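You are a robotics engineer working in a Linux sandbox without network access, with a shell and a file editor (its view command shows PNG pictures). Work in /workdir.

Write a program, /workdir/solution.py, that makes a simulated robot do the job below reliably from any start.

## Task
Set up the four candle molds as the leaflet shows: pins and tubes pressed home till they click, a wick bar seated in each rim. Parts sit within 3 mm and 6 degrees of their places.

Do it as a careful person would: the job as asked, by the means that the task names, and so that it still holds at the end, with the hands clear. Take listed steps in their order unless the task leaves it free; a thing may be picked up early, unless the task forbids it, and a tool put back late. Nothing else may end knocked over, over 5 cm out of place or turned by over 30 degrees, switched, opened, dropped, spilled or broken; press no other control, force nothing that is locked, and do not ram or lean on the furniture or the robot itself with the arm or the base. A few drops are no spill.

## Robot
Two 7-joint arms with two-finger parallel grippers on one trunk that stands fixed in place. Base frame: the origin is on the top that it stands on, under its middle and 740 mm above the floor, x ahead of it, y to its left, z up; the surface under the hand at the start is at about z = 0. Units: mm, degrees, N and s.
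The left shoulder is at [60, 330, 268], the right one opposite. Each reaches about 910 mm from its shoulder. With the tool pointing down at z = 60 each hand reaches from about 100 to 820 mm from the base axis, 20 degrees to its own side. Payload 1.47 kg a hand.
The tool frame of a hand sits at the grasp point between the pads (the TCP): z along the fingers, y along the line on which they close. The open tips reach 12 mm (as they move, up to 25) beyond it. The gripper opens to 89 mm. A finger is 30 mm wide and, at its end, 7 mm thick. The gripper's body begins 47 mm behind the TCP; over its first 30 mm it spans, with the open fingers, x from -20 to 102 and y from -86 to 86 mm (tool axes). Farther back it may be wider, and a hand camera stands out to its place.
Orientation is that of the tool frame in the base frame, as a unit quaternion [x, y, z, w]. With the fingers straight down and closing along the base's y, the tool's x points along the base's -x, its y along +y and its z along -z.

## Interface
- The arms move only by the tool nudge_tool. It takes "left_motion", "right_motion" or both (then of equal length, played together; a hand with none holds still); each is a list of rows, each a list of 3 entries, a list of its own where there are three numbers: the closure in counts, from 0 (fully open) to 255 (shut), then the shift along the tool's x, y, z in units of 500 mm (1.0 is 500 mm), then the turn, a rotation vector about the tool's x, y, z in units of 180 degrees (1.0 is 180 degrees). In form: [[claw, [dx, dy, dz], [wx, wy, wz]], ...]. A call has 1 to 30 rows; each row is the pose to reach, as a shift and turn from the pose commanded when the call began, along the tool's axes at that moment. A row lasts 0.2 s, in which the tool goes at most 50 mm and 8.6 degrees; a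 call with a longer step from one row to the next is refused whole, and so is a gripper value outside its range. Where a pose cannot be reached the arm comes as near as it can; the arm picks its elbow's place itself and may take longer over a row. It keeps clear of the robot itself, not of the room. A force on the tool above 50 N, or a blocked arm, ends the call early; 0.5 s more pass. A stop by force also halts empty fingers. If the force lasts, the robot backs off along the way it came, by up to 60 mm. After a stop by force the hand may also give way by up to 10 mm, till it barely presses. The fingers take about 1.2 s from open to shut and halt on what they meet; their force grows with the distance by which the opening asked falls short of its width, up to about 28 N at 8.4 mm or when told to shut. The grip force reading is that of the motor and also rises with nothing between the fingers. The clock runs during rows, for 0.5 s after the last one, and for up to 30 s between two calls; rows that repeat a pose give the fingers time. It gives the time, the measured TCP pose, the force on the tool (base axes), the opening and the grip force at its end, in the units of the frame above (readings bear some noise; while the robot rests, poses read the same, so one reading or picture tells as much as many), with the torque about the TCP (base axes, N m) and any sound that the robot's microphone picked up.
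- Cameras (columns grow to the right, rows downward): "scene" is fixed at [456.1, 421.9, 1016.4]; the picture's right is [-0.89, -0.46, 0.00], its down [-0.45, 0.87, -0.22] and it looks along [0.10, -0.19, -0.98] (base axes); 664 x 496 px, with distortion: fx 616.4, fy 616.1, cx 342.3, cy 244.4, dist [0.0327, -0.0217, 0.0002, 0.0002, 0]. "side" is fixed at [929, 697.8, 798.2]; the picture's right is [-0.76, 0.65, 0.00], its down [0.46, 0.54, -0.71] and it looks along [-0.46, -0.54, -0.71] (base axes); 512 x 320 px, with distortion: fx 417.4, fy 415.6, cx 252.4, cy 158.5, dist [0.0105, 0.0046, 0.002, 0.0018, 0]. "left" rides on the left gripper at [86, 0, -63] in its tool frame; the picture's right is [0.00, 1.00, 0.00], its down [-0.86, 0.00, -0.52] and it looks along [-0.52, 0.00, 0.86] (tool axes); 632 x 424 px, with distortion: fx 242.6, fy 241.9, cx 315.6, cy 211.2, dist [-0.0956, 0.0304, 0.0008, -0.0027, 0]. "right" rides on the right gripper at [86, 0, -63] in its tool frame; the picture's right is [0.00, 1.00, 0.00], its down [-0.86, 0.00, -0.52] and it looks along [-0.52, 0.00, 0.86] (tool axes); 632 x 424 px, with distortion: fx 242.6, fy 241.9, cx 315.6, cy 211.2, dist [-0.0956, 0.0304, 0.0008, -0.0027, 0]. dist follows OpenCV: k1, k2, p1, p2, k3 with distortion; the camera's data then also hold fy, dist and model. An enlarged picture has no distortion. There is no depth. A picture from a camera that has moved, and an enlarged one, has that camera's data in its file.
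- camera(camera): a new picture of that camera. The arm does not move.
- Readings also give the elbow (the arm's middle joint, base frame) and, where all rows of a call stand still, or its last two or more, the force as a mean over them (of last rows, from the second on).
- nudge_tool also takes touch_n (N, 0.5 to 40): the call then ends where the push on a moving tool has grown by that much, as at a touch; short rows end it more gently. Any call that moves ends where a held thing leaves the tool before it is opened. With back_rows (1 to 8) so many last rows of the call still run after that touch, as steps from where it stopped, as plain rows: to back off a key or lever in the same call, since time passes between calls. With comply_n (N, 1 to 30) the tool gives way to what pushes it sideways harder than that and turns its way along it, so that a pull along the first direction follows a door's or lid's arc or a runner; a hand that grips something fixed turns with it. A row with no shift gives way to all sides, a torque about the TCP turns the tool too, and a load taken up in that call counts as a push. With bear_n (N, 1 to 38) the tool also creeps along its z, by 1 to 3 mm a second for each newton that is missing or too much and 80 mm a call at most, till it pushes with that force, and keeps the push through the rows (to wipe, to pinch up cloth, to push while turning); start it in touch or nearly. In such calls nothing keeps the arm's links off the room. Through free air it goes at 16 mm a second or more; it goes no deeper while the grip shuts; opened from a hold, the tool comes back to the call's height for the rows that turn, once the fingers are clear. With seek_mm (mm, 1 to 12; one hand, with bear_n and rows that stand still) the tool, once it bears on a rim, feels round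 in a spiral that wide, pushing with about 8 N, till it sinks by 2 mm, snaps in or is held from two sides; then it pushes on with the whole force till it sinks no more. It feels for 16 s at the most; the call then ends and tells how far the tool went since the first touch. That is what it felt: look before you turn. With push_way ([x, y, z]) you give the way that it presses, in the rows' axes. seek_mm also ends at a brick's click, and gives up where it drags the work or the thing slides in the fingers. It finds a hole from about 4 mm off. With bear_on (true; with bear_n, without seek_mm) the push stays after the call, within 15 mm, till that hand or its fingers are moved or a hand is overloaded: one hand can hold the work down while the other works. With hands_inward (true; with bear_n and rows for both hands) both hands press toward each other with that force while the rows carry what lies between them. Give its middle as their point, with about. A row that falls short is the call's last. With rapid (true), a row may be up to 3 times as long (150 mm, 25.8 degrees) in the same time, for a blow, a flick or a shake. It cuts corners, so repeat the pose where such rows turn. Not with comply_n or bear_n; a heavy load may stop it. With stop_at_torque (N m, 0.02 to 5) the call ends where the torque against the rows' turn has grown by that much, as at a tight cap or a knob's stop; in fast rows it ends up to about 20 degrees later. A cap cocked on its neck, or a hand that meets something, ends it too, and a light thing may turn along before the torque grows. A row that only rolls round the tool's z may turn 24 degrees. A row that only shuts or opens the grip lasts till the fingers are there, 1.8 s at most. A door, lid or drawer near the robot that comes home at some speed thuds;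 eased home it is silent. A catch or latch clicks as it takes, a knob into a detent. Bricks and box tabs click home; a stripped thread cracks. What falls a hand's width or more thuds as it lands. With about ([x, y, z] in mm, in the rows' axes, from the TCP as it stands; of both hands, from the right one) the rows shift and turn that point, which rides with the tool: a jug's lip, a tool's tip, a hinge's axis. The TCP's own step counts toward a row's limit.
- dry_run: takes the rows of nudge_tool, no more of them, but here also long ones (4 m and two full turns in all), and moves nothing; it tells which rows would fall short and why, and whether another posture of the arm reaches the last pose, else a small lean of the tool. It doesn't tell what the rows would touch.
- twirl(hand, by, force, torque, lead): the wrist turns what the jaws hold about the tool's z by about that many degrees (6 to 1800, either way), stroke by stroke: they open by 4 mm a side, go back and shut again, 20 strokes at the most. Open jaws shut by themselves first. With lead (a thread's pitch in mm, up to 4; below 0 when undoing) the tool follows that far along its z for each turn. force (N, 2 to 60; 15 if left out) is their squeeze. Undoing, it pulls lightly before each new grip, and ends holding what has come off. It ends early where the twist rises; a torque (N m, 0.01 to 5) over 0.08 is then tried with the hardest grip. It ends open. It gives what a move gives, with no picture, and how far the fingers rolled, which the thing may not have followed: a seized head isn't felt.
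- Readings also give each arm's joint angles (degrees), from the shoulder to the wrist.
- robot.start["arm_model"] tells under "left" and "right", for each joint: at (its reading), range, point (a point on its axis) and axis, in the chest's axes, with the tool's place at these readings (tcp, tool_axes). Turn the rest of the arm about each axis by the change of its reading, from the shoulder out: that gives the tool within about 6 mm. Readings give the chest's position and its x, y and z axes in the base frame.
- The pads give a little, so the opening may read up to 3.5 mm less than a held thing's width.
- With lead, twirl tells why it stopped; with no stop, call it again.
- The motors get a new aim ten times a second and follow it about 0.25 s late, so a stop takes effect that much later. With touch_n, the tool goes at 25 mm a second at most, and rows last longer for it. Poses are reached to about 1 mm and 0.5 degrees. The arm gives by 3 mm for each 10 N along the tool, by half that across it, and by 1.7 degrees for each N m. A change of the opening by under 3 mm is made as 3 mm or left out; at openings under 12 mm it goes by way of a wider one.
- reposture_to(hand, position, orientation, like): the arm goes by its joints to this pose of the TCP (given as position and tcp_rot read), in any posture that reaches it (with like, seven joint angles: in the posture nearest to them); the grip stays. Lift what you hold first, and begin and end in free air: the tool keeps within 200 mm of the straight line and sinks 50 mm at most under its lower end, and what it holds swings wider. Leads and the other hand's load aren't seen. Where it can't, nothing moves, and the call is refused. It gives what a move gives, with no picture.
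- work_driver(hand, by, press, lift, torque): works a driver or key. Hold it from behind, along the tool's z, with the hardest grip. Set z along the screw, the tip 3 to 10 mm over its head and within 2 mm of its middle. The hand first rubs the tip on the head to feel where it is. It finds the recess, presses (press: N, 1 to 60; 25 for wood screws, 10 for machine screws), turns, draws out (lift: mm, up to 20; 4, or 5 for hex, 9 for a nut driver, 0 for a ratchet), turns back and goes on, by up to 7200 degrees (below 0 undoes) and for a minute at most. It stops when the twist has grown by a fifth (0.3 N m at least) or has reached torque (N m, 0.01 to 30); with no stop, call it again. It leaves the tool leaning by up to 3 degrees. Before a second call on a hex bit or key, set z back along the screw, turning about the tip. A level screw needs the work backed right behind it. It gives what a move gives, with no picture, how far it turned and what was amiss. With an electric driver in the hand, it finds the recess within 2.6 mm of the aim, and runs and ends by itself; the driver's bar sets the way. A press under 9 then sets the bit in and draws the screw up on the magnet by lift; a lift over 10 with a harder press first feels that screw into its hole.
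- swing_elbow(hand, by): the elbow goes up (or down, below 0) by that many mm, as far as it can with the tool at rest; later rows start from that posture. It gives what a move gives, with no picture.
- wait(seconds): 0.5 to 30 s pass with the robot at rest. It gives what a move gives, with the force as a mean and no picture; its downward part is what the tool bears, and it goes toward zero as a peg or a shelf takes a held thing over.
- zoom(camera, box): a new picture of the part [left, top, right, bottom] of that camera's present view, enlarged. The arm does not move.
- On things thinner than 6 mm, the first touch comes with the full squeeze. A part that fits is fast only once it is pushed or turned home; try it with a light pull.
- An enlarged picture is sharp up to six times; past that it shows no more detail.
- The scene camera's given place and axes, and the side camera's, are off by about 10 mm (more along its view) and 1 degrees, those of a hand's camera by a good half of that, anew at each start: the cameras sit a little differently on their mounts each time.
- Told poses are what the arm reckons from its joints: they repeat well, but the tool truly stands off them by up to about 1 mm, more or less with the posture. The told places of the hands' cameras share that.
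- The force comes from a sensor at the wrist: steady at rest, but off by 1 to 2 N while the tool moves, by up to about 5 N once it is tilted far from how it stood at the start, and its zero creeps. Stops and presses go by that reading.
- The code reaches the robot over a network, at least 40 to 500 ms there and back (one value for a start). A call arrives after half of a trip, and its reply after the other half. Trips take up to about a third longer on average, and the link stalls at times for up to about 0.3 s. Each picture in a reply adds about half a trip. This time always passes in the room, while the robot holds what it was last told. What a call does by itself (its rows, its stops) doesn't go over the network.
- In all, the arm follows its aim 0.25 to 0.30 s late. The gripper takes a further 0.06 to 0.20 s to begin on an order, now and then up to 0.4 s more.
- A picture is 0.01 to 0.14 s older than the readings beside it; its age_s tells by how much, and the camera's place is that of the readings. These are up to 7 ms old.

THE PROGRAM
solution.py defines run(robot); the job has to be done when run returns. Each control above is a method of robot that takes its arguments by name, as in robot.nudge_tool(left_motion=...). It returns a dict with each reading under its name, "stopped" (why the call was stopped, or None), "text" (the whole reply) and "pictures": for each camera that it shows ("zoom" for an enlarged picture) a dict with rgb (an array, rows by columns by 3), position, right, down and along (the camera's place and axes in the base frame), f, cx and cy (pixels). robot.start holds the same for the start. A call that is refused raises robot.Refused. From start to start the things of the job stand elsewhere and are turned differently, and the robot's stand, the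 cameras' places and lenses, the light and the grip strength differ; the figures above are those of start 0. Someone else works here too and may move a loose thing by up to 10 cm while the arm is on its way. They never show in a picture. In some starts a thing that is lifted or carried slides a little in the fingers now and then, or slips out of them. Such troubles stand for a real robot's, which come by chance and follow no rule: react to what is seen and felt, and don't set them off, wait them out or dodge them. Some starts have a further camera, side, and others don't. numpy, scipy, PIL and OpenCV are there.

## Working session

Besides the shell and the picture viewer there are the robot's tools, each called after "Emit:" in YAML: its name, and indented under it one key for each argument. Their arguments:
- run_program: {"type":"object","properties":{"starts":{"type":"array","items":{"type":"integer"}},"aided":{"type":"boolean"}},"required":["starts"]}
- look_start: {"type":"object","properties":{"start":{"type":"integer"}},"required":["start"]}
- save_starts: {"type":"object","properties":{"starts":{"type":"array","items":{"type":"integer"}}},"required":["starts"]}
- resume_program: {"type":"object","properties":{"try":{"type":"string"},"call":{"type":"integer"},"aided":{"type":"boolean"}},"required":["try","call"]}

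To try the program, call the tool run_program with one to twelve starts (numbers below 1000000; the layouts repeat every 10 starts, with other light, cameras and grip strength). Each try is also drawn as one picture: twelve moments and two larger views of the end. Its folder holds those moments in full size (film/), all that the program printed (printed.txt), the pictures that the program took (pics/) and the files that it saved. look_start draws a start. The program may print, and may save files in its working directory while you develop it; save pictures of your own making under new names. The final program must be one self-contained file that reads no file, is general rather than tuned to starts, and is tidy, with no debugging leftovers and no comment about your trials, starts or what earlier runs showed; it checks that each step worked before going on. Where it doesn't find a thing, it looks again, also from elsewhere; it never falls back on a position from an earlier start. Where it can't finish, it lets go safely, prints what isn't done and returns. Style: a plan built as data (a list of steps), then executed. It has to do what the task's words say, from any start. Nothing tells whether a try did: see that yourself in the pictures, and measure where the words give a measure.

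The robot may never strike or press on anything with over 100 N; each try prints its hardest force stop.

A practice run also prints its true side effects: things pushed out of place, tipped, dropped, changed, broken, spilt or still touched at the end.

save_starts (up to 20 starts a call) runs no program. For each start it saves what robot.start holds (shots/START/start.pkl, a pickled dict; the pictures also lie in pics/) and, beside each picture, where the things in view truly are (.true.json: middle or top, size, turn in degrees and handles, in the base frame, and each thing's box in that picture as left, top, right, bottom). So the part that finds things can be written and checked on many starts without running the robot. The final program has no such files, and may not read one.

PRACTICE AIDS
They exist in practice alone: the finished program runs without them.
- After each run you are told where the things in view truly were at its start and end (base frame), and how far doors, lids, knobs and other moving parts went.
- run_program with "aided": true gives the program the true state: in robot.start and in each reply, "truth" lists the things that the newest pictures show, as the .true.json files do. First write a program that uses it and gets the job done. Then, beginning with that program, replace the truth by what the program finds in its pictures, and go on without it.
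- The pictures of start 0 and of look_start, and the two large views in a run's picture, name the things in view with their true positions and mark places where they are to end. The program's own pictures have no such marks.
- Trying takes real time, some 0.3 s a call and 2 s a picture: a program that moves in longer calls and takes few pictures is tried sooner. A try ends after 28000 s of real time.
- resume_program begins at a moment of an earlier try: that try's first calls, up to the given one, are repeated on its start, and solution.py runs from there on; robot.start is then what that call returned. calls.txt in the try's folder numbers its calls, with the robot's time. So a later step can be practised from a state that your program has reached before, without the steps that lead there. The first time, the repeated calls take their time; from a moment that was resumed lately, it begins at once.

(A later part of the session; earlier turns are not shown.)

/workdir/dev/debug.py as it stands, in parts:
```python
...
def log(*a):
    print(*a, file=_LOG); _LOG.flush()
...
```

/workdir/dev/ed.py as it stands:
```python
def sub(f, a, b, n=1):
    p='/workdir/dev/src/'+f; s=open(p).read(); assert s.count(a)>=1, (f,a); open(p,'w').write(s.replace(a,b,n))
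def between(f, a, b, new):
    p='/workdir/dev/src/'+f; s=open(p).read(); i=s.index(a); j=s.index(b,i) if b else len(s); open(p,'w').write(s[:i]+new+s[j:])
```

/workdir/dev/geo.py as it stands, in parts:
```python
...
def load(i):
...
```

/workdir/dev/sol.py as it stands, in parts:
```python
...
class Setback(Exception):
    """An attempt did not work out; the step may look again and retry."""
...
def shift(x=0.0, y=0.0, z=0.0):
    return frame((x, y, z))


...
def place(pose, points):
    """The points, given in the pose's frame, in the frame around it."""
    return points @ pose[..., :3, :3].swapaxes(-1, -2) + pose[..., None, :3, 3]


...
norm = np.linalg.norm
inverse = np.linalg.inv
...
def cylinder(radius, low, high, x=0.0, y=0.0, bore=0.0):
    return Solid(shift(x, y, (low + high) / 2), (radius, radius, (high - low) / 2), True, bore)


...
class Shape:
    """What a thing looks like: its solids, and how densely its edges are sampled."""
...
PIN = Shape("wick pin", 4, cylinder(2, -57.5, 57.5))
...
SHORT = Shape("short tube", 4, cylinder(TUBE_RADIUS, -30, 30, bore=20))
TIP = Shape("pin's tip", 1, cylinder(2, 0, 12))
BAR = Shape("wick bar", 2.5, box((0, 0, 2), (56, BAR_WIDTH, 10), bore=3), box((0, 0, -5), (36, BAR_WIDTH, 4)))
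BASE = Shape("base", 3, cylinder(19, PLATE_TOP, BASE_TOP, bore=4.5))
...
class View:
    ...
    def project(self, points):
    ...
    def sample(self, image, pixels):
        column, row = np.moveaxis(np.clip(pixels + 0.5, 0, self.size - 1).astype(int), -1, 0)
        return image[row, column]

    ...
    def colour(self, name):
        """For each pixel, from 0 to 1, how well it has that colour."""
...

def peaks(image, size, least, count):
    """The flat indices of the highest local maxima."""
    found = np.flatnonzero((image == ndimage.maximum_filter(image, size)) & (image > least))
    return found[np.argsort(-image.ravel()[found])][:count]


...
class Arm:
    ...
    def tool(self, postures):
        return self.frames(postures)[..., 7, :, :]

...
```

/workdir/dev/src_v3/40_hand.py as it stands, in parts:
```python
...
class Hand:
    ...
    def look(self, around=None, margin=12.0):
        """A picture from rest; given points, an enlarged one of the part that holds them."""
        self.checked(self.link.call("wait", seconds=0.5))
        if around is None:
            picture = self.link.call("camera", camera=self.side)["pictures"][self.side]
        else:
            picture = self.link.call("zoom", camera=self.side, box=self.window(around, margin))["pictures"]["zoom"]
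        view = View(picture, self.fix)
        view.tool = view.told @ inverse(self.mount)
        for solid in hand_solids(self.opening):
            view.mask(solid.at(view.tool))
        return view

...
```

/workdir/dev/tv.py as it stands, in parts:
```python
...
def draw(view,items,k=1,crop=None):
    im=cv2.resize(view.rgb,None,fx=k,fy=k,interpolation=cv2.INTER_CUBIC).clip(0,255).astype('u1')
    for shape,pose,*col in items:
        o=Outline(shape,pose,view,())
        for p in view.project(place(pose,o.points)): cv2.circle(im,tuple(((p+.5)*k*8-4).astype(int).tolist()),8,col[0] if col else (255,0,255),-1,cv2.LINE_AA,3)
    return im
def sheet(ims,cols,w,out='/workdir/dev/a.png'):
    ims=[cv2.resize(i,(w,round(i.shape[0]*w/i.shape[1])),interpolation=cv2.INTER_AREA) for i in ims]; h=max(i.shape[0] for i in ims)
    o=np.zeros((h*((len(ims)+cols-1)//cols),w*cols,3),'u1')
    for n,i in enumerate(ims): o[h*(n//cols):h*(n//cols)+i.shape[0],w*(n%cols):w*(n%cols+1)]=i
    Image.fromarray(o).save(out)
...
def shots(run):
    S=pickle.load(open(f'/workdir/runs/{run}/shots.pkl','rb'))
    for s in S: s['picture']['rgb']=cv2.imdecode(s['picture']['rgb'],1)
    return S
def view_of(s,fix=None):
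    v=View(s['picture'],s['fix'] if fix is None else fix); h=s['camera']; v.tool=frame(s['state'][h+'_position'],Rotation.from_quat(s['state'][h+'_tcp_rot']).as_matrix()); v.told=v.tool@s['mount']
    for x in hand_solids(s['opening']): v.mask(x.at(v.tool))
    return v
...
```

```bash
cd /workdir/dev; cat build.sh debug.py tv.py off.py ed.py lg.sh t9.py; ls /workdir /workdir/tries 2>/dev/null | head -80
```

```text
cd /workdir; cat dev/src/*.py > dev/sol.py; cat dev/sol.py dev/debug.py > solution.py


# ---------------------------------------------------------------- debugging (not in the final program)
import pickle, time as _time, traceback
np.set_printoptions(precision=1, suppress=True, linewidth=200)
_LOG = open('log.txt', 'w'); _SHOTS = []; _STATE = {'n': 0, 'truth': {}, 't0': _time.time()}
def log(*a):
    print(*a, file=_LOG); _LOG.flush()
_call = Link.call
def _logged(self, control, **k):
    _STATE['n'] += 1; n = _STATE['n']
    try:
        o = _call(self, control, **k)
    except self.robot.Refused as e:
        log(n, control, 'REFUSED', str(e)[:200], np.array(k.get('like', []))); raise
    h = k.get('hand') or ('left' if 'left_motion' in k else 'right' if 'right_motion' in k else None)
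    if h:
        ex = [l[:70] for l in o['text'].split('\n') if not l.startswith(('left_', 'right_', 'chest', 't:', 'truth', 'stops so')) and 'joints allow' not in l]
        dq = ('dq %.0f' % np.abs(np.subtract(o[h + '_joint angles'], k['like'])).max(), np.round(k['like']).astype(int)) if 'like' in k else ()
        log('  .', n, control[:5], h[0], k.get('touch_n', ''), o[h + '_position'], 'F', o[h + '_wrist_force'], 'w', o[h + '_gripper_width'], *dq, *ex)
    if o.get('pictures'):
        _SHOTS.append(dict(n=n, picture=list(o['pictures'].values())[0], camera=k.get('camera'), truth=o.get('truth'), state={a: b for a, b in self.readings.items() if a not in ('pictures', 'text', 'arm_model')}))
        log('  .', n, control, k, 'shot', len(_SHOTS) - 1)
        if o.get('truth'): _STATE['truth'] = o['truth']
    return o
Link.call = _logged
_look = Hand.look
def _look2(self, *a, **k):
    v = _look(self, *a, **k); _SHOTS[-1].update(fix=self.fix, mount=self.mount, opening=self.opening, load=self.load and (self.load.shape.name, self.grip)); v.shot = len(_SHOTS) - 1
    return v
Hand.look = _look2
def true_of(thing):
    T = [t for t in _STATE['truth'] if thing.shape.name.split()[0] in t['name'] and thing.shape.name.split()[-1] in t['name']]
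    if not T: return ''
    t = min(T, key=lambda t: norm(t['centre'] - thing.middle)); return f"T{t['centre']} y{t['yaw']} t{t['tilt']}"
def show(thing):
    a = thing.pose[:3, 0 if thing.shape not in (PIN, TALL, SHORT) else 2]
    return f"{thing.shape.name} {thing.middle} y{heading(a):.1f} t{lean(thing.pose[:3, 2]):.1f} {true_of(thing)}"
_run = run
def run(robot):
    try:
        _run(robot)
    except Exception:
        log(traceback.format_exc()); raise
    finally:
        log('real', round(_time.time() - _STATE['t0']), 'cpu', round(_time.process_time()), 'calls', _STATE['n'], 'shots', len(_SHOTS))
        for s in _SHOTS: s['picture'] = dict(s['picture'], rgb=cv2.imencode('.png', s['picture']['rgb'])[1])
        pickle.dump(_SHOTS, open('shots.pkl', 'wb'))
import sys,pickle,json,time; sys.path.insert(0,'/workdir/dev')
from sol import *
from PIL import Image
np.set_printoptions(precision=1,suppress=True,linewidth=170)
def draw(view,items,k=1,crop=None):
    im=cv2.resize(view.rgb,None,fx=k,fy=k,interpolation=cv2.INTER_CUBIC).clip(0,255).astype('u1')
    for shape,pose,*col in items:
        o=Outline(shape,pose,view,())
        for p in view.project(place(pose,o.points)): cv2.circle(im,tuple(((p+.5)*k*8-4).astype(int).tolist()),8,col[0] if col else (255,0,255),-1,cv2.LINE_AA,3)
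    return im
def sheet(ims,cols,w,out='/workdir/dev/a.png'):
    ims=[cv2.resize(i,(w,round(i.shape[0]*w/i.shape[1])),interpolation=cv2.INTER_AREA) for i in ims]; h=max(i.shape[0] for i in ims)
    o=np.zeros((h*((len(ims)+cols-1)//cols),w*cols,3),'u1')
    for n,i in enumerate(ims): o[h*(n//cols):h*(n//cols)+i.shape[0],w*(n%cols):w*(n%cols+1)]=i
    Image.fromarray(o).save(out)
def truthof(i):
    import geo; return geo.load(i%10)
def start_views(s):
    V=[]
    blk={}
    for h in ('left','right'):
        a=Arm(h); b,r=a.balls(np.array(s[h+'_joint angles']),hand_balls(89)[FINGER_BALLS:]); blk[h]=[box(c,[1.7*k]*3) for c,k in zip(b,r)]
    for c,p in s['pictures'].items():
        B=[x for h in blk if h!=c for x in blk[h]]
        if c in blk: B+=[x.at(frame(s[c+'_position'],Rotation.from_quat(s[c+'_tcp_rot']).as_matrix())) for x in hand_solids(89)]+blk[c][:12]
        V.append(View(p,blockers=B))
    return V
def shots(run):
    S=pickle.load(open(f'/workdir/runs/{run}/shots.pkl','rb'))
    for s in S: s['picture']['rgb']=cv2.imdecode(s['picture']['rgb'],1)
    return S
def view_of(s,fix=None):
    v=View(s['picture'],s['fix'] if fix is None else fix); h=s['camera']; v.tool=frame(s['state'][h+'_position'],Rotation.from_quat(s['state'][h+'_tcp_rot']).as_matrix()); v.told=v.tool@s['mount']
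    for x in hand_solids(s['opening']): v.mask(x.at(v.tool))
    return v
import re
def layout_of(run):
    l=[x for x in open(f'/workdir/runs/{run}/log.txt') if x.startswith('board')][0]
    return [Thing(s,shift(*map(float,m[0].split()))@turn('z',float(m[1]))) for s,m in zip((BOARD,RACK,LEAFLET),re.findall(r'(?:board|rack|leaflet) \[([^\]]*)\] y(\S+)',l))]
from fake import *
sol.log=lambda *a:None
def bench(i,built=0):
    f=Fake(i); j=Job(f); T=truthof(i); one=lambda n:[t for t in T if t['name']==n][0]
    at=lambda t,z=0:shift(*t['centre'][:2],z)@turn('z',t['yaw'])
    r,b,l=one('mold rack'),one('work board'),one('candle mold leaflet')
    R=at(r); 
    if (inverse(R)@at(b))[1,3]<0: R=R@turn('z',180)
    L=at(l)
    if (inverse(L)@R)[1,3]<0: L=L@turn('z',180)
    j.rack,j.board,j.leaflet=Thing(RACK,R),Thing(BOARD,R@shift(y=50)),Thing(LEAFLET,L)
    j.main=min(j.hands,key=lambda h:norm(h.arm.shoulder-R[:3,3])); j.unseen=[]; j.charted=True; j.parts=[]
    for t in T:
        n=t['name']; P=at(t,t['centre'][2])
        if 'pin' in n: j.parts.append(Thing(PIN,P))
        if 'tube' in n: j.parts.append(Thing(TALL if 'tall' in n else SHORT,P@turn('x',90)))
        if 'bar' in n: j.parts.append(Thing(BAR,P@turn('x',t['tilt'])))
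    for n,P in pickle.load(open('/workdir/dev/fitted.pkl','rb'))[i%10]:
        p=min(j.parts,key=lambda p:norm(p.middle-P[:3,3]))
        if p.shape.name==n and norm(p.middle-P[:3,3])<12 and (p.shape is BAR and lean(p.pose[:3,2])>1 or p.shape is not BAR and p.middle[2]<30.5): p.pose=P
    for h in j.hands:
        h.calibrated=True; f.setq(h.side,np.array([65*h.arm.outward,-35,0,125,0,90,0])*h.arm.signs)
    j.link.readings=f.o
    for shape,slots in [(PIN,(0,1,2,3)),(TALL,(1,2)),(SHORT,(0,3))][:built]:
        for p,s in zip(j.loose(shape),slots): p.pose=j.seat(shape,s); p.slot=s
    return j
def sub(f, a, b, n=1):
    p='/workdir/dev/src/'+f; s=open(p).read(); assert s.count(a)>=1, (f,a); open(p,'w').write(s.replace(a,b,n))
def between(f, a, b, new):
    p='/workdir/dev/src/'+f; s=open(p).read(); i=s.index(a); j=s.index(b,i) if b else len(s); open(p,'w').write(s[:i]+new+s[j:])
grep -v '^  \.' /workdir/runs/$1/log.txt | grep -v -E "${2:-^(claim|grasp|put|board)}" | sed -e 's/  */ /g' | cut -c1-${3:-150}
from tv import *
# usage: t9.py cols width run:shot ...
C={}; ims=[]
for a in sys.argv[3:]:
    r,ids=a.split(':'); C.setdefault(r,None); C[r]=C[r] or shots(r)
    ims+=[C[r][int(i)]['picture']['rgb'] for i in ids.split(',')]
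sheet(ims,int(sys.argv[1]),int(sys.argv[2]))
/workdir:
dev
pics
runs
shots
solution.py
start0
```

```bash
cd /workdir/dev; cp -r src src_v4; python3 - <<'E'
from ed import *
sub('40_hand.py','''        view.tool = view.told @ inverse(self.mount)
''','''        view.tool, view.told = self.pose, self.pose @ self.mount
''')
E
sh build.sh; ls ../runs | tail -20; cat > t20.py <<'E'
from tv import *
import glob,os
D=[]
for run in sorted(os.listdir('/workdir/runs')):
    if run[:3] not in ('026','027') or not os.path.exists(f'/workdir/runs/{run}/shots.pkl'): continue
    S=shots(run); L=open(f'/workdir/runs/{run}/log.txt').read().split('\n')
    for i,l in enumerate(L):
        if l.startswith('tip'):
            k=int(L[i-1].split()[-1]); D.append((run,k,l,S[k]))
pickle.dump(D,open('tips.pkl','wb'))
for d in D: print(d[:3])
E
python3 t20.py
```

```text
018_start0
019_start10
019_start3
020_start10
021_start10
022_start10
023_start10
024_start10
025_start10
025_start3
026_start30
026_start35
027_start41
027_start42
027_start44
027_start45
027_start46
027_start47
027_start48
027_start49
('026_start30', 11, 'tip [-0.1 -0.2  0. ] 0.53')
('026_start30', 13, 'tip [-0.2  0.3  0. ] 0.53')
('026_start30', 15, 'tip [-0.8  0.2  0. ] 0.56')
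('026_start30', 17, 'tip [-0.7  0.1 -0. ] 0.55')
('027_start41', 11, 'tip [-0.3 -0.   0. ] 0.36')
('027_start41', 13, 'tip [-0.6 -0.3  0. ] 0.56')
('027_start41', 15, 'tip [-0.5 -0.3  0. ] 0.53')
('027_start41', 17, 'tip [-1.3 -0.   0. ] 0.56')
('027_start42', 16, 'tip [-2.9  1.  -0. ] 0.37')
('027_start42', 18, 'tip [0.1 0.6 0. ] 0.53')
('027_start42', 20, 'tip [-0.8  0.5  0. ] 0.55')
('027_start42', 22, 'tip [-0.9  0.8  0. ] 0.52')
('027_start44', 11, 'tip [-3.9  5.4 -0. ] 0.49')
('027_start44', 12, 'tip [ 6.4 -4.   0. ] 0.52')
('027_start44', 14, 'tip [-1.4  1.1  0. ] 0.56')
('027_start44', 16, 'tip [-1.   1.1  0. ] 0.57')
('027_start44', 18, 'tip [-0.7  1.3  0. ] 0.55')
('027_start45', 17, 'tip [-11.   -4.5  -0. ] 0.61')
('027_start46', 12, 'tip [-0.2  0.3  0. ] 0.51')
('027_start46', 14, 'tip [-0.3  0.2  0. ] 0.52')
('027_start46', 16, 'tip [0.5 0.6 0. ] 0.52')
('027_start46', 18, 'tip [-0.4  0.  -0. ] 0.5')
('027_start47', 11, 'tip [-6. -5. -0.] 0.57')
('027_start47', 12, 'tip [7.2 4.3 0. ] 0.54')
('027_start47', 14, 'tip [-0.7 -0.4  0. ] 0.57')
('027_start47', 16, 'tip [-1.4 -1.1  0. ] 0.58')
('027_start47', 18, 'tip [-1.2 -1.3  0. ] 0.58')
('027_start48', 11, 'tip [-2.3 -0.2 -0. ] 0.5')
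('027_start48', 14, 'tip [-1.2 -0.   0. ] 0.54')
('027_start48', 16, 'tip [-1.   0.5  0. ] 0.55')
('027_start48', 18, 'tip [-2.1  0.2  0. ] 0.56')
('027_start49', 15, 'tip [-4.3 -2.6 -0. ] 0.47')
('027_start49', 17, 'tip [-1.3  1.8  0. ] 0.52')
('027_start49', 19, 'tip [-6.2 -2.6 -0. ] 0.49')
('027_start49', 20, 'tip [7.3 4.3 0. ] 0.56')
('027_start49', 30, 'tip [-8.7  0.6 -0. ] 0.33')
```

```bash
cd /workdir/dev; cat > t21.py <<'E'
from tv import *
D=pickle.load(open('tips.pkl','rb')); ims=[]
for i in (0,8,12,13,17,22,23,27,31,35):
    run,k,l,s=D[i]; v=view_of(s); P=v.tool@s['load'][1]@shift(z=-57.5)
    im=draw(v,[(TIP,P)],1); ims.append(im); 
    ims.append(np.dstack([v.colour('wood')*255]*3).astype('u1'))
sheet(ims,4,400)
E
python3 t21.py
```

```text
(no output)
```

View /workdir/dev/a.png

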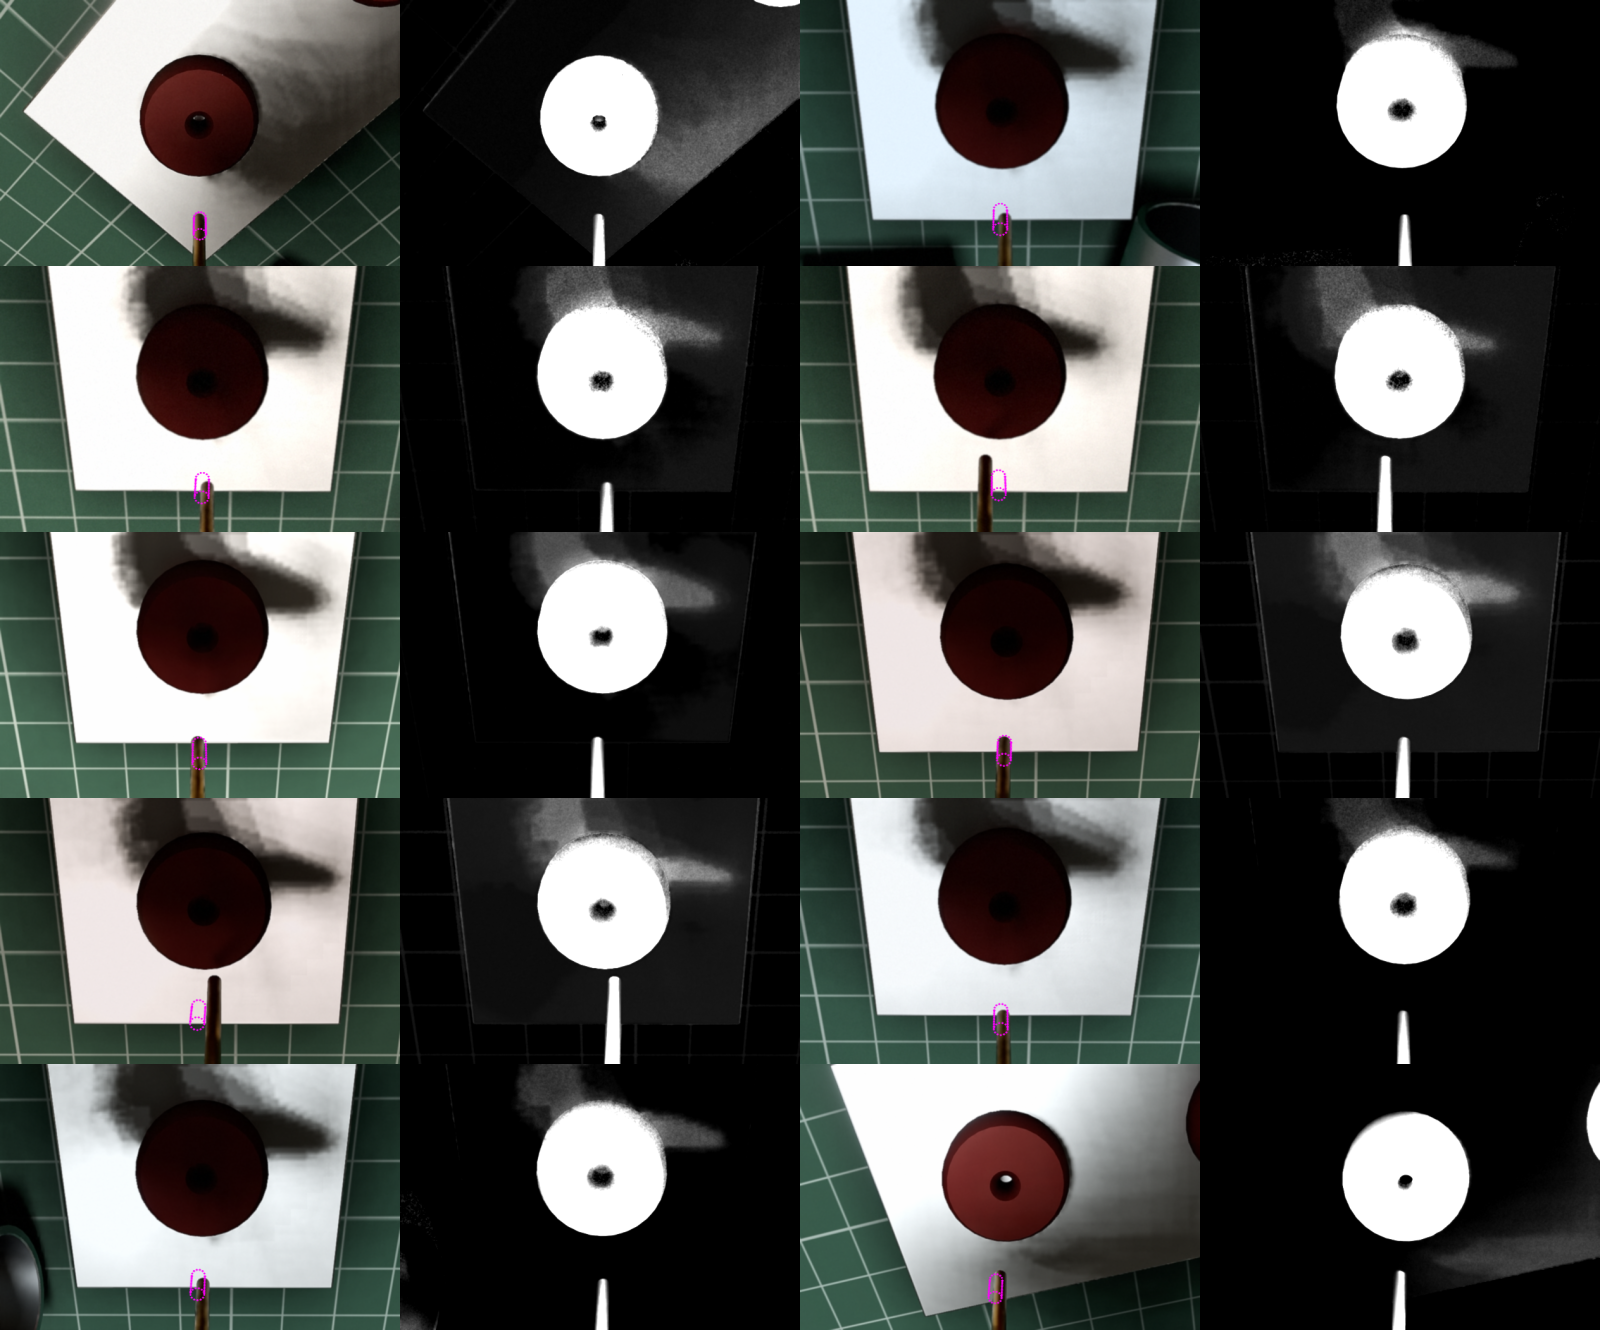

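```bash
cd /workdir/dev; python3 - <<'E'
from ed import *
sub('25_finding.py','''def peaks(image''','''def tip_slip(view, pin):
    """How far a view shows the round tip of a held pin off its expected pose, along the tool's x and y."""
    tip, axes = place(pin, np.array([[0, 0, 2 - PIN.length / 2]]))[0], view.tool[:3, :3]
    beyond = np.cross(axes[:, 1], tip - view.eye) / norm(tip - view.eye)
    angle = np.radians(np.r_[np.linspace(-90, 90, 9), [90, -90] * 4])
    outward = np.outer(np.cos(angle), beyond) + np.outer(np.sin(angle), axes[:, 1])
    shaft = tip + np.outer(np.r_[np.zeros(9), np.repeat([3, 6, 9, 12], 2)], pin[:3, 2])
    slips = np.array(list(itertools.product(np.arange(-14, 10, 0.2), np.arange(-6, 6, 0.2))))
    inside, outside = (view.sample(view.colour("wood"), view.project(
        (slips @ axes[:, :2].T)[:, None] + shaft + radius * outward)).mean(1) for radius in (1.4, 2.8))
    merit = inside - outside
    log('tip merit', merit.max().round(2))
    if merit.max() < 0.4:
        raise Setback("the tip of the pin is not in sight")
    return slips[merit > merit.max() - 0.05].mean(0)


def peaks(image''')
sub('10_geometry.py','''TIP = Shape("pin's tip", 1, cylinder(2, 0, 12))
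''','')
E
sh build.sh; cat > t21.py <<'E'
from tv import *
import sol
M=[]; sol.log=lambda *a:M.append(a[1])
D=pickle.load(open('tips.pkl','rb')); ims=[]
for run,k,l,s in D:
    v=view_of(s); P=v.tool@s['load'][1]
    t=time.time(); sl=tip_slip(v,P); print(run,k,l,sl,M[-1],round(time.time()-t,2), 'grip',s['load'][1][:3,3], (P[:3,3]-57.5*P[:3,2]).round(1))
E
python3 t21.py
```

```text
026_start30 11 tip [-0.1 -0.2  0. ] 0.53 [-10.7  -0.2] 0.75 0.04 grip [ 0.5  0.  49.2] [687.3 172.5  46.6]
026_start30 13 tip [-0.2  0.3  0. ] 0.53 [-10.7   0. ] 0.74 0.04 grip [-0.2  0.  49.7] [608.4 171.   45.8]
026_start30 15 tip [-0.8  0.2  0. ] 0.56 [-11.  -0.] 0.75 0.05 grip [-0.   0.  49.2] [529.4 172.   46.6]
026_start30 17 tip [-0.7  0.1 -0. ] 0.55 [-11.1   0.2] 0.79 0.04 grip [-0.2  0.  49.9] [445.8 175.7  46.4]
027_start41 11 tip [-0.3 -0.   0. ] 0.36 [-11.3  -1. ] 0.78 0.04 grip [ 0.1  0.  49.6] [ 671.  -385.7   46.1]
027_start41 13 tip [-0.6 -0.3  0. ] 0.56 [-6.9 -1.1] 0.69 0.03 grip [ 0.   0.  49.7] [ 616.3 -331.1   45.7]
027_start41 15 tip [-0.5 -0.3  0. ] 0.53 [-8.5 -1.2] 0.68 0.04 grip [-0.1  0.  49.7] [ 559.9 -274.8   46.2]
027_start41 17 tip [-1.3 -0.   0. ] 0.56 [-9.7 -0.8] 0.55 0.03 grip [ 0.4  0.  49.1] [ 505.9 -220.7   45.4]
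027_start42 16 tip [-2.9  1.  -0. ] 0.37 [-13.    1.5] 0.76 0.04 grip [-0.6  0.  49.3] [ 563.2 -417.4   46.2]
027_start42 18 tip [0.1 0.6 0. ] 0.53 [-10.2   1.4] 0.77 0.03 grip [ 0.2  0.  49.6] [ 507.3 -362.3   45.6]
027_start42 20 tip [-0.8  0.5  0. ] 0.55 [-10.8   1.3] 0.67 0.03 grip [-0.2  0.  50.4] [ 452.6 -306.8   46.4]
027_start42 22 tip [-0.9  0.8  0. ] 0.52 [-13.    1.1] 0.73 0.03 grip [-0.5  0.  49.6] [ 402.3 -246.7   46.3]
027_start44 11 tip [-3.9  5.4 -0. ] 0.49 [-11.8   1.4] 0.76 0.04 grip [ 0.3  0.  49.8] [ 599.9 -453.1   46.2]
027_start44 12 tip [ 6.4 -4.   0. ] 0.52 [-6.7 -4. ] 0.78 0.03 grip [-1.5  5.4 49.8] [ 599.1 -453.3   46.2]
027_start44 14 tip [-1.4  1.1  0. ] 0.56 [-11.7   1.2] 0.72 0.03 grip [ 0.7  0.  49.4] [ 543.4 -397.3   46.1]
027_start44 16 tip [-1.   1.1  0. ] 0.57 [-11.9   1.5] 0.71 0.03 grip [-0.   0.  48.9] [ 488.9 -342.8   45.7]
027_start44 18 tip [-0.7  1.3  0. ] 0.55 [-10.    1.4] 0.48 0.03 grip [-0.3  0.  49.5] [ 435.2 -288.8   46.2]
027_start45 17 tip [-11.   -4.5  -0. ] 0.61 [-10.4  -0.6] 0.78 0.03 grip [-0.1  0.  49.4] [ 705.2 -421.8   46.7]
027_start46 12 tip [-0.2  0.3  0. ] 0.51 [-12.4   0.6] 0.76 0.03 grip [ 0.7  0.  49.6] [687.4 172.9  46.2]
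027_start46 14 tip [-0.3  0.2  0. ] 0.52 [-11.3   0.3] 0.78 0.03 grip [-0.1  0.  49.8] [608.7 171.6  46. ]
027_start46 16 tip [0.5 0.6 0. ] 0.52 [-11.8   0.8] 0.79 0.04 grip [-0.1  0.  49. ] [530.8 172.5  45.9]
027_start46 18 tip [-0.4  0.  -0. ] 0.5 [-12.4   0.5] 0.78 0.04 grip [ 0.4  0.  49.8] [447.8 175.8  45.9]
027_start47 11 tip [-6. -5. -0.] 0.57 [-10.8  -0.6] 0.78 0.04 grip [ 0.1  0.  49. ] [ 667.4 -382.3   45.9]
027_start47 12 tip [7.2 4.3 0. ] 0.54 [-5.6  4.3] 0.76 0.03 grip [-2.6 -5.  48.9] [ 665.9 -382.5   45.4]
027_start47 14 tip [-0.7 -0.4  0. ] 0.57 [-6.8  0. ] 0.69 0.04 grip [ 0.4  0.  49.6] [ 612.9 -329.2   46.1]
027_start47 16 tip [-1.4 -1.1  0. ] 0.58 [-7.4 -0.2] 0.66 0.04 grip [-0.3  0.  49.7] [ 557.4 -274.2   45.8]
027_start47 18 tip [-1.2 -1.3  0. ] 0.58 [-9.2 -0.5] 0.6 0.04 grip [-0.2  0.  49.5] [ 501.  -218.4   46. ]
027_start48 11 tip [-2.3 -0.2 -0. ] 0.5 [-11.9   0.9] 0.79 0.04 grip [ 0.5  0.  49.9] [ 704.8 -348.8   46.4]
027_start48 14 tip [-1.2 -0.   0. ] 0.54 [-11.8   0.7] 0.8 0.04 grip [-0.3  0.  49.1] [ 651.9 -287.7   45.7]
027_start48 16 tip [-1.   0.5  0. ] 0.55 [-12.3   1.1] 0.79 0.04 grip [ 0.5  0.  49. ] [ 599.2 -233.5   46.1]
027_start48 18 tip [-2.1  0.2  0. ] 0.56 [-13.    0.8] 0.69 0.04 grip [-0.1  0.  49.1] [ 541.8 -175.1   46.8]
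027_start49 15 tip [-4.3 -2.6 -0. ] 0.47 [-13.1   1.2] 0.78 0.04 grip [ 0.4  0.  49.3] [ 670.9 -313.    46.8]
027_start49 17 tip [-1.3  1.8  0. ] 0.52 [-11.8   1.3] 0.79 0.04 grip [ 0.1  0.  48.7] [ 671.  -312.2   45.4]
027_start49 19 tip [-6.2 -2.6 -0. ] 0.49 [-10.3   1.4] 0.81 0.04 grip [ 0.3  0.  49.2] [ 669.6 -312.3   45.9]
027_start49 20 tip [7.3 4.3 0. ] 0.56 [7.1 4.1] 0.94 0.04 grip [-2.6 -2.6 49.2] [ 669.1 -310.9   46. ]
027_start49 30 tip [-8.7  0.6 -0. ] 0.33 [-11.    1.2] 0.79 0.04 grip [ 0.3  0.  49.9] [ 676.3 -279.4   46.3]
```

```bash
cd /workdir/dev; python3 - <<'E'
from ed import *
sub('25_finding.py','for radius in (1.4, 2.8))','for radius in (0.6, 2.6))')
E
sh build.sh; python3 t21.py | cut -c1-75
```

```text
026_start30 11 tip [-0.1 -0.2  0. ] 0.53 [ 0.5 -0. ] 0.92 0.04 grip [ 0.5  
026_start30 13 tip [-0.2  0.3  0. ] 0.53 [0.5 0.1] 0.94 0.03 grip [-0.2  0.
026_start30 15 tip [-0.8  0.2  0. ] 0.56 [-0.3  0.1] 0.95 0.04 grip [-0.   
026_start30 17 tip [-0.7  0.1 -0. ] 0.55 [0.3 0.3] 0.93 0.03 grip [-0.2  0.
027_start41 11 tip [-0.3 -0.   0. ] 0.36 [ 0.3 -1.4] 0.96 0.03 grip [ 0.1  
027_start41 13 tip [-0.6 -0.3  0. ] 0.56 [ 0.2 -1.3] 0.96 0.03 grip [ 0.   
027_start41 15 tip [-0.5 -0.3  0. ] 0.53 [-6.2 -1.3] 0.85 0.03 grip [-0.1  
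027_start41 17 tip [-1.3 -0.   0. ] 0.56 [-8.9 -0.8] 0.71 0.03 grip [ 0.4  
027_start42 16 tip [-2.9  1.  -0. ] 0.37 [-2.9  1.4] 0.94 0.03 grip [-0.6  
027_start42 18 tip [0.1 0.6 0. ] 0.53 [-0.1  1.3] 0.97 0.03 grip [ 0.2  0. 
027_start42 20 tip [-0.8  0.5  0. ] 0.55 [-7.5  1.2] 0.87 0.03 grip [-0.2  
027_start42 22 tip [-0.9  0.8  0. ] 0.52 [-10.   1.] 0.88 0.03 grip [-0.5  
027_start44 11 tip [-3.9  5.4 -0. ] 0.49 [-2.1  1.6] 0.95 0.03 grip [ 0.3  
027_start44 12 tip [ 6.4 -4.   0. ] 0.52 [ 5.9 -3.8] 0.94 0.03 grip [-1.5  
027_start44 14 tip [-1.4  1.1  0. ] 0.56 [-1.6  1.2] 0.91 0.03 grip [ 0.7  
027_start44 16 tip [-1.   1.1  0. ] 0.57 [-7.3  1.5] 0.79 0.03 grip [-0.   
027_start44 18 tip [-0.7  1.3  0. ] 0.55 [-9.6  1.4] 0.68 0.03 grip [-0.3  
027_start45 17 tip [-11.   -4.5  -0. ] 0.61 [ 1.5 -0.5] 1.0 0.03 grip [-0.1
027_start46 12 tip [-0.2  0.3  0. ] 0.51 [0.  0.7] 0.92 0.03 grip [ 0.7  0.
027_start46 14 tip [-0.3  0.2  0. ] 0.52 [0.5 0.6] 0.99 0.03 grip [-0.1  0.
027_start46 16 tip [0.5 0.6 0. ] 0.52 [0.4 1. ] 0.99 0.03 grip [-0.1  0.  4
027_start46 18 tip [-0.4  0.  -0. ] 0.5 [-0.1  0.9] 0.98 0.03 grip [ 0.4  0
027_start47 11 tip [-6. -5. -0.] 0.57 [ 0.5 -0.1] 0.94 0.03 grip [ 0.1  0. 
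027_start47 12 tip [7.2 4.3 0. ] 0.54 [8.8 4.9] 0.92 0.03 grip [-2.6 -5.  4
027_start47 14 tip [-0.7 -0.4  0. ] 0.57 [0.8 0.4] 0.94 0.03 grip [ 0.4  0.
027_start47 16 tip [-1.4 -1.1  0. ] 0.58 [-5.5 -0.2] 0.8 0.03 grip [-0.3  0
027_start47 18 tip [-1.2 -1.3  0. ] 0.58 [-8.1 -0.4] 0.75 0.03 grip [-0.2  
027_start48 11 tip [-2.3 -0.2 -0. ] 0.5 [-1.6  0.8] 0.94 0.03 grip [ 0.5  0
027_start48 14 tip [-1.2 -0.   0. ] 0.54 [-0.4  0.6] 0.98 0.03 grip [-0.3  
027_start48 16 tip [-1.   0.5  0. ] 0.55 [-6.9  1.1] 0.86 0.03 grip [ 0.5  
027_start48 18 tip [-2.1  0.2  0. ] 0.56 [-10.5   0.6] 0.86 0.03 grip [-0.1
027_start49 15 tip [-4.3 -2.6 -0. ] 0.47 [-2.1  1.4] 0.98 0.03 grip [ 0.4  
027_start49 17 tip [-1.3  1.8  0. ] 0.52 [-1.6  1.5] 1.0 0.03 grip [ 0.1  0
027_start49 19 tip [-6.2 -2.6 -0. ] 0.49 [-0.8  1.7] 1.0 0.03 grip [ 0.3  0
027_start49 20 tip [7.3 4.3 0. ] 0.56 [7.5 4.2] 1.0 0.04 grip [-2.6 -2.6 49
027_start49 30 tip [-8.7  0.6 -0. ] 0.33 [2.3 1.7] 0.99 0.03 grip [ 0.3  0.
```

```bash
cd /workdir/dev; cat > t22.py <<'E'
from tv import *
D=pickle.load(open('tips.pkl','rb')); ims=[]
for i in (6,7,11,16,26,30):
    run,k,l,s=D[i]; v=view_of(s); P=v.tool@s['load'][1]@shift(z=-57.5)
    ims.append(s['picture']['rgb']); 
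    ims.append(np.dstack([v.colour('wood')*255]*3).astype('u1'))
sheet(ims,4,400)
E
python3 t22.py
```

```text
(no output)
```

View /workdir/dev/a.png

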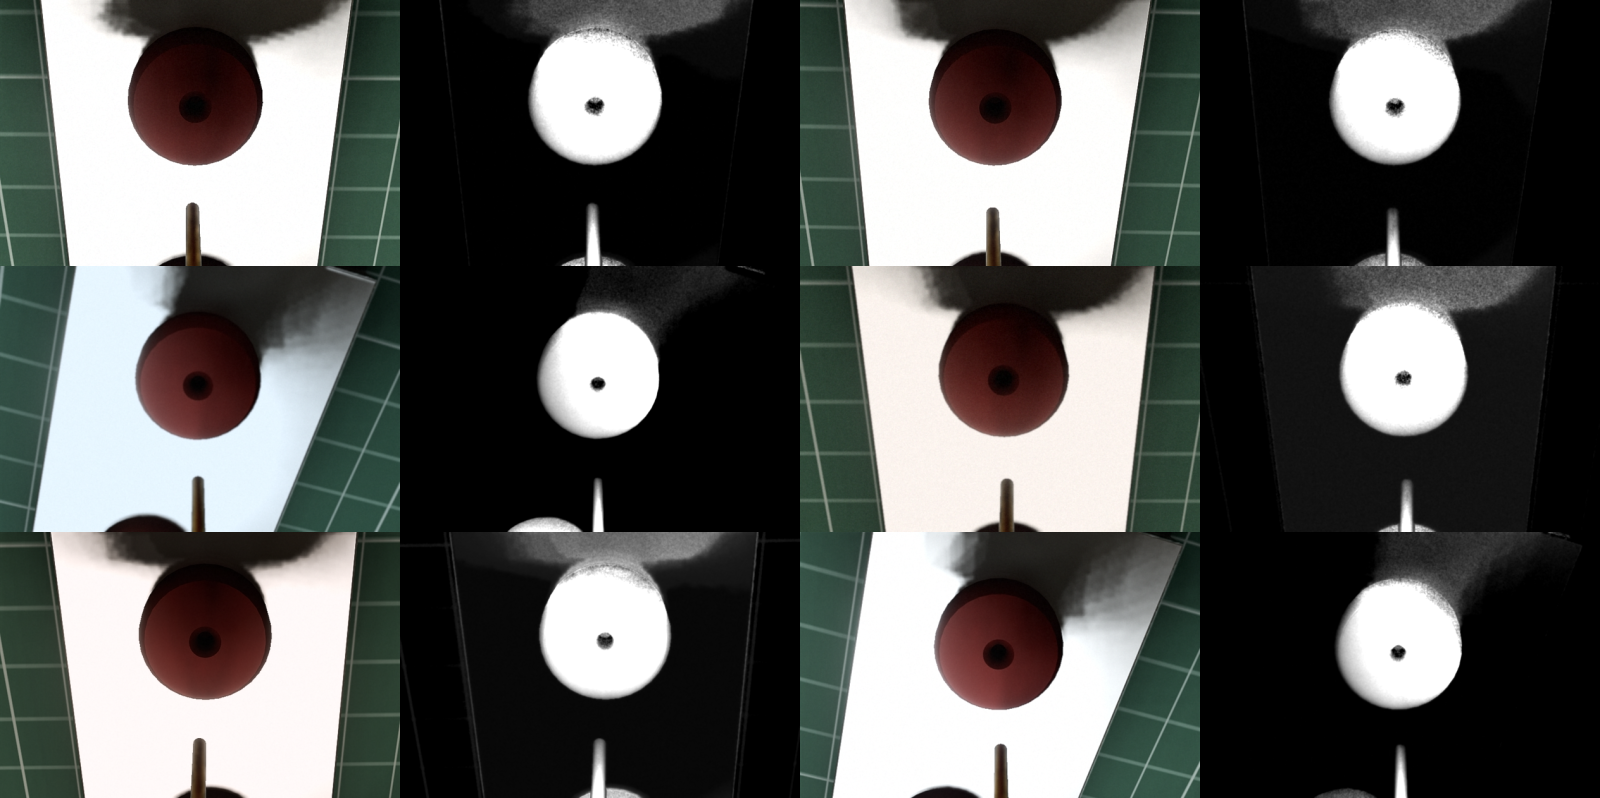

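```bash
cd /workdir/dev; python3 - <<'E'
from ed import *
between('25_finding.py','def tip_slip','def peaks(image','''def tip_slip(view, pin):
    """How far a held pin's tip lies off its expected place, along the tool's x and y: where its dark stripe ends."""
    axes, along = view.tool[:3, :3], np.arange(-15.5, 16)
    line = place(pin, np.outer(along - PIN.length / 2 - 2.5, (0, 0, 1)))
    slips = np.array(list(itertools.product(np.arange(-12, 10, 0.2), np.arange(-6, 6, 0.2))))
    middle, left, right = (np.log(25 + view.sample(view.rgb[..., 2], view.project(
        ((slips + (0, aside)) @ axes[:, :2].T)[:, None] + line))) for aside in (0, 3, -3))
    merit = np.clip((np.minimum(left, right) - middle) / 0.25, 0, 1) @ np.sign(along) / 16
    log('tip merit', merit.max().round(2))
    if merit.max() < 0.4:
        raise Setback("the tip of the pin is not in sight")
    return slips[merit > merit.max() - 0.08].mean(0)


''')
E
sh build.sh; python3 t21.py | cut -c1-65
```

```text
026_start30 11 tip [-0.1 -0.2  0. ] 0.53 [0.  0.1] 1.0 0.07 grip 
026_start30 13 tip [-0.2  0.3  0. ] 0.53 [0.1 0.3] 1.0 0.05 grip 
026_start30 15 tip [-0.8  0.2  0. ] 0.56 [-0.8  0.3] 1.0 0.06 gri
026_start30 17 tip [-0.7  0.1 -0. ] 0.55 [-0.1  0.5] 1.0 0.05 gri
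027_start41 11 tip [-0.3 -0.   0. ] 0.36 [ 0.3 -1.2] 1.0 0.05 gri
027_start41 13 tip [-0.6 -0.3  0. ] 0.56 [ 0.7 -1.3] 1.0 0.05 gri
027_start41 15 tip [-0.5 -0.3  0. ] 0.53 [ 1.1 -1.5] 1.0 0.05 gri
027_start41 17 tip [-1.3 -0.   0. ] 0.56 [ 0.4 -1. ] 1.0 0.05 gri
027_start42 16 tip [-2.9  1.  -0. ] 0.37 [-2.3  1.4] 0.99 0.05 gr
027_start42 18 tip [0.1 0.6 0. ] 0.53 [0.2 1.3] 1.0 0.05 grip [ 0
027_start42 20 tip [-0.8  0.5  0. ] 0.55 [-0.5  1.2] 1.0 0.05 gri
027_start42 22 tip [-0.9  0.8  0. ] 0.52 [-0.2  1. ] 1.0 0.05 gri
027_start44 11 tip [-3.9  5.4 -0. ] 0.49 [-1.9  1.6] 1.0 0.05 gri
027_start44 12 tip [ 6.4 -4.   0. ] 0.52 [ 6.  -3.9] 1.0 0.05 gri
027_start44 14 tip [-1.4  1.1  0. ] 0.56 [-1.5  1.4] 0.99 0.05 gr
027_start44 16 tip [-1.   1.1  0. ] 0.57 [-0.9  1.5] 0.99 0.05 gr
027_start44 18 tip [-0.7  1.3  0. ] 0.55 [-1.3  1.6] 1.0 0.05 gri
027_start45 17 tip [-11.   -4.5  -0. ] 0.61 [ 1.3 -0.7] 1.0 0.05 
027_start46 12 tip [-0.2  0.3  0. ] 0.51 [0. 1.] 1.0 0.05 grip [ 
027_start46 14 tip [-0.3  0.2  0. ] 0.52 [0.2 0.7] 1.0 0.05 grip 
027_start46 16 tip [0.5 0.6 0. ] 0.52 [0.4 1.1] 1.0 0.05 grip [-0
027_start46 18 tip [-0.4  0.  -0. ] 0.5 [-0.2  0.9] 1.0 0.05 grip
027_start47 11 tip [-6. -5. -0.] 0.57 [0.6 0. ] 1.0 0.05 grip [ 0
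027_start47 12 tip [7.2 4.3 0. ] 0.54 [9.2 4.1] 1.0 0.05 grip [-2
027_start47 14 tip [-0.7 -0.4  0. ] 0.57 [0.8 0.4] 1.0 0.05 grip 
027_start47 16 tip [-1.4 -1.1  0. ] 0.58 [0.2 0.1] 1.0 0.05 grip 
027_start47 18 tip [-1.2 -1.3  0. ] 0.58 [ 0.1 -0.2] 1.0 0.05 gri
027_start48 11 tip [-2.3 -0.2 -0. ] 0.5 [-1.2  0.9] 1.0 0.05 grip
027_start48 14 tip [-1.2 -0.   0. ] 0.54 [0.  0.7] 1.0 0.05 grip 
027_start48 16 tip [-1.   0.5  0. ] 0.55 [-0.2  1.1] 1.0 0.05 gri
027_start48 18 tip [-2.1  0.2  0. ] 0.56 [-0.9  0.8] 1.0 0.05 gri
027_start49 15 tip [-4.3 -2.6 -0. ] 0.47 [-1.9  1.4] 1.0 0.05 gri
027_start49 17 tip [-1.3  1.8  0. ] 0.52 [-1.6  1.6] 1.0 0.05 gri
027_start49 19 tip [-6.2 -2.6 -0. ] 0.49 [-0.8  1.6] 1.0 0.05 gri
027_start49 20 tip [7.3 4.3 0. ] 0.56 [8.  4.3] 0.99 0.05 grip [-
027_start49 30 tip [-8.7  0.6 -0. ] 0.33 [2.  1.9] 1.0 0.05 grip 
```

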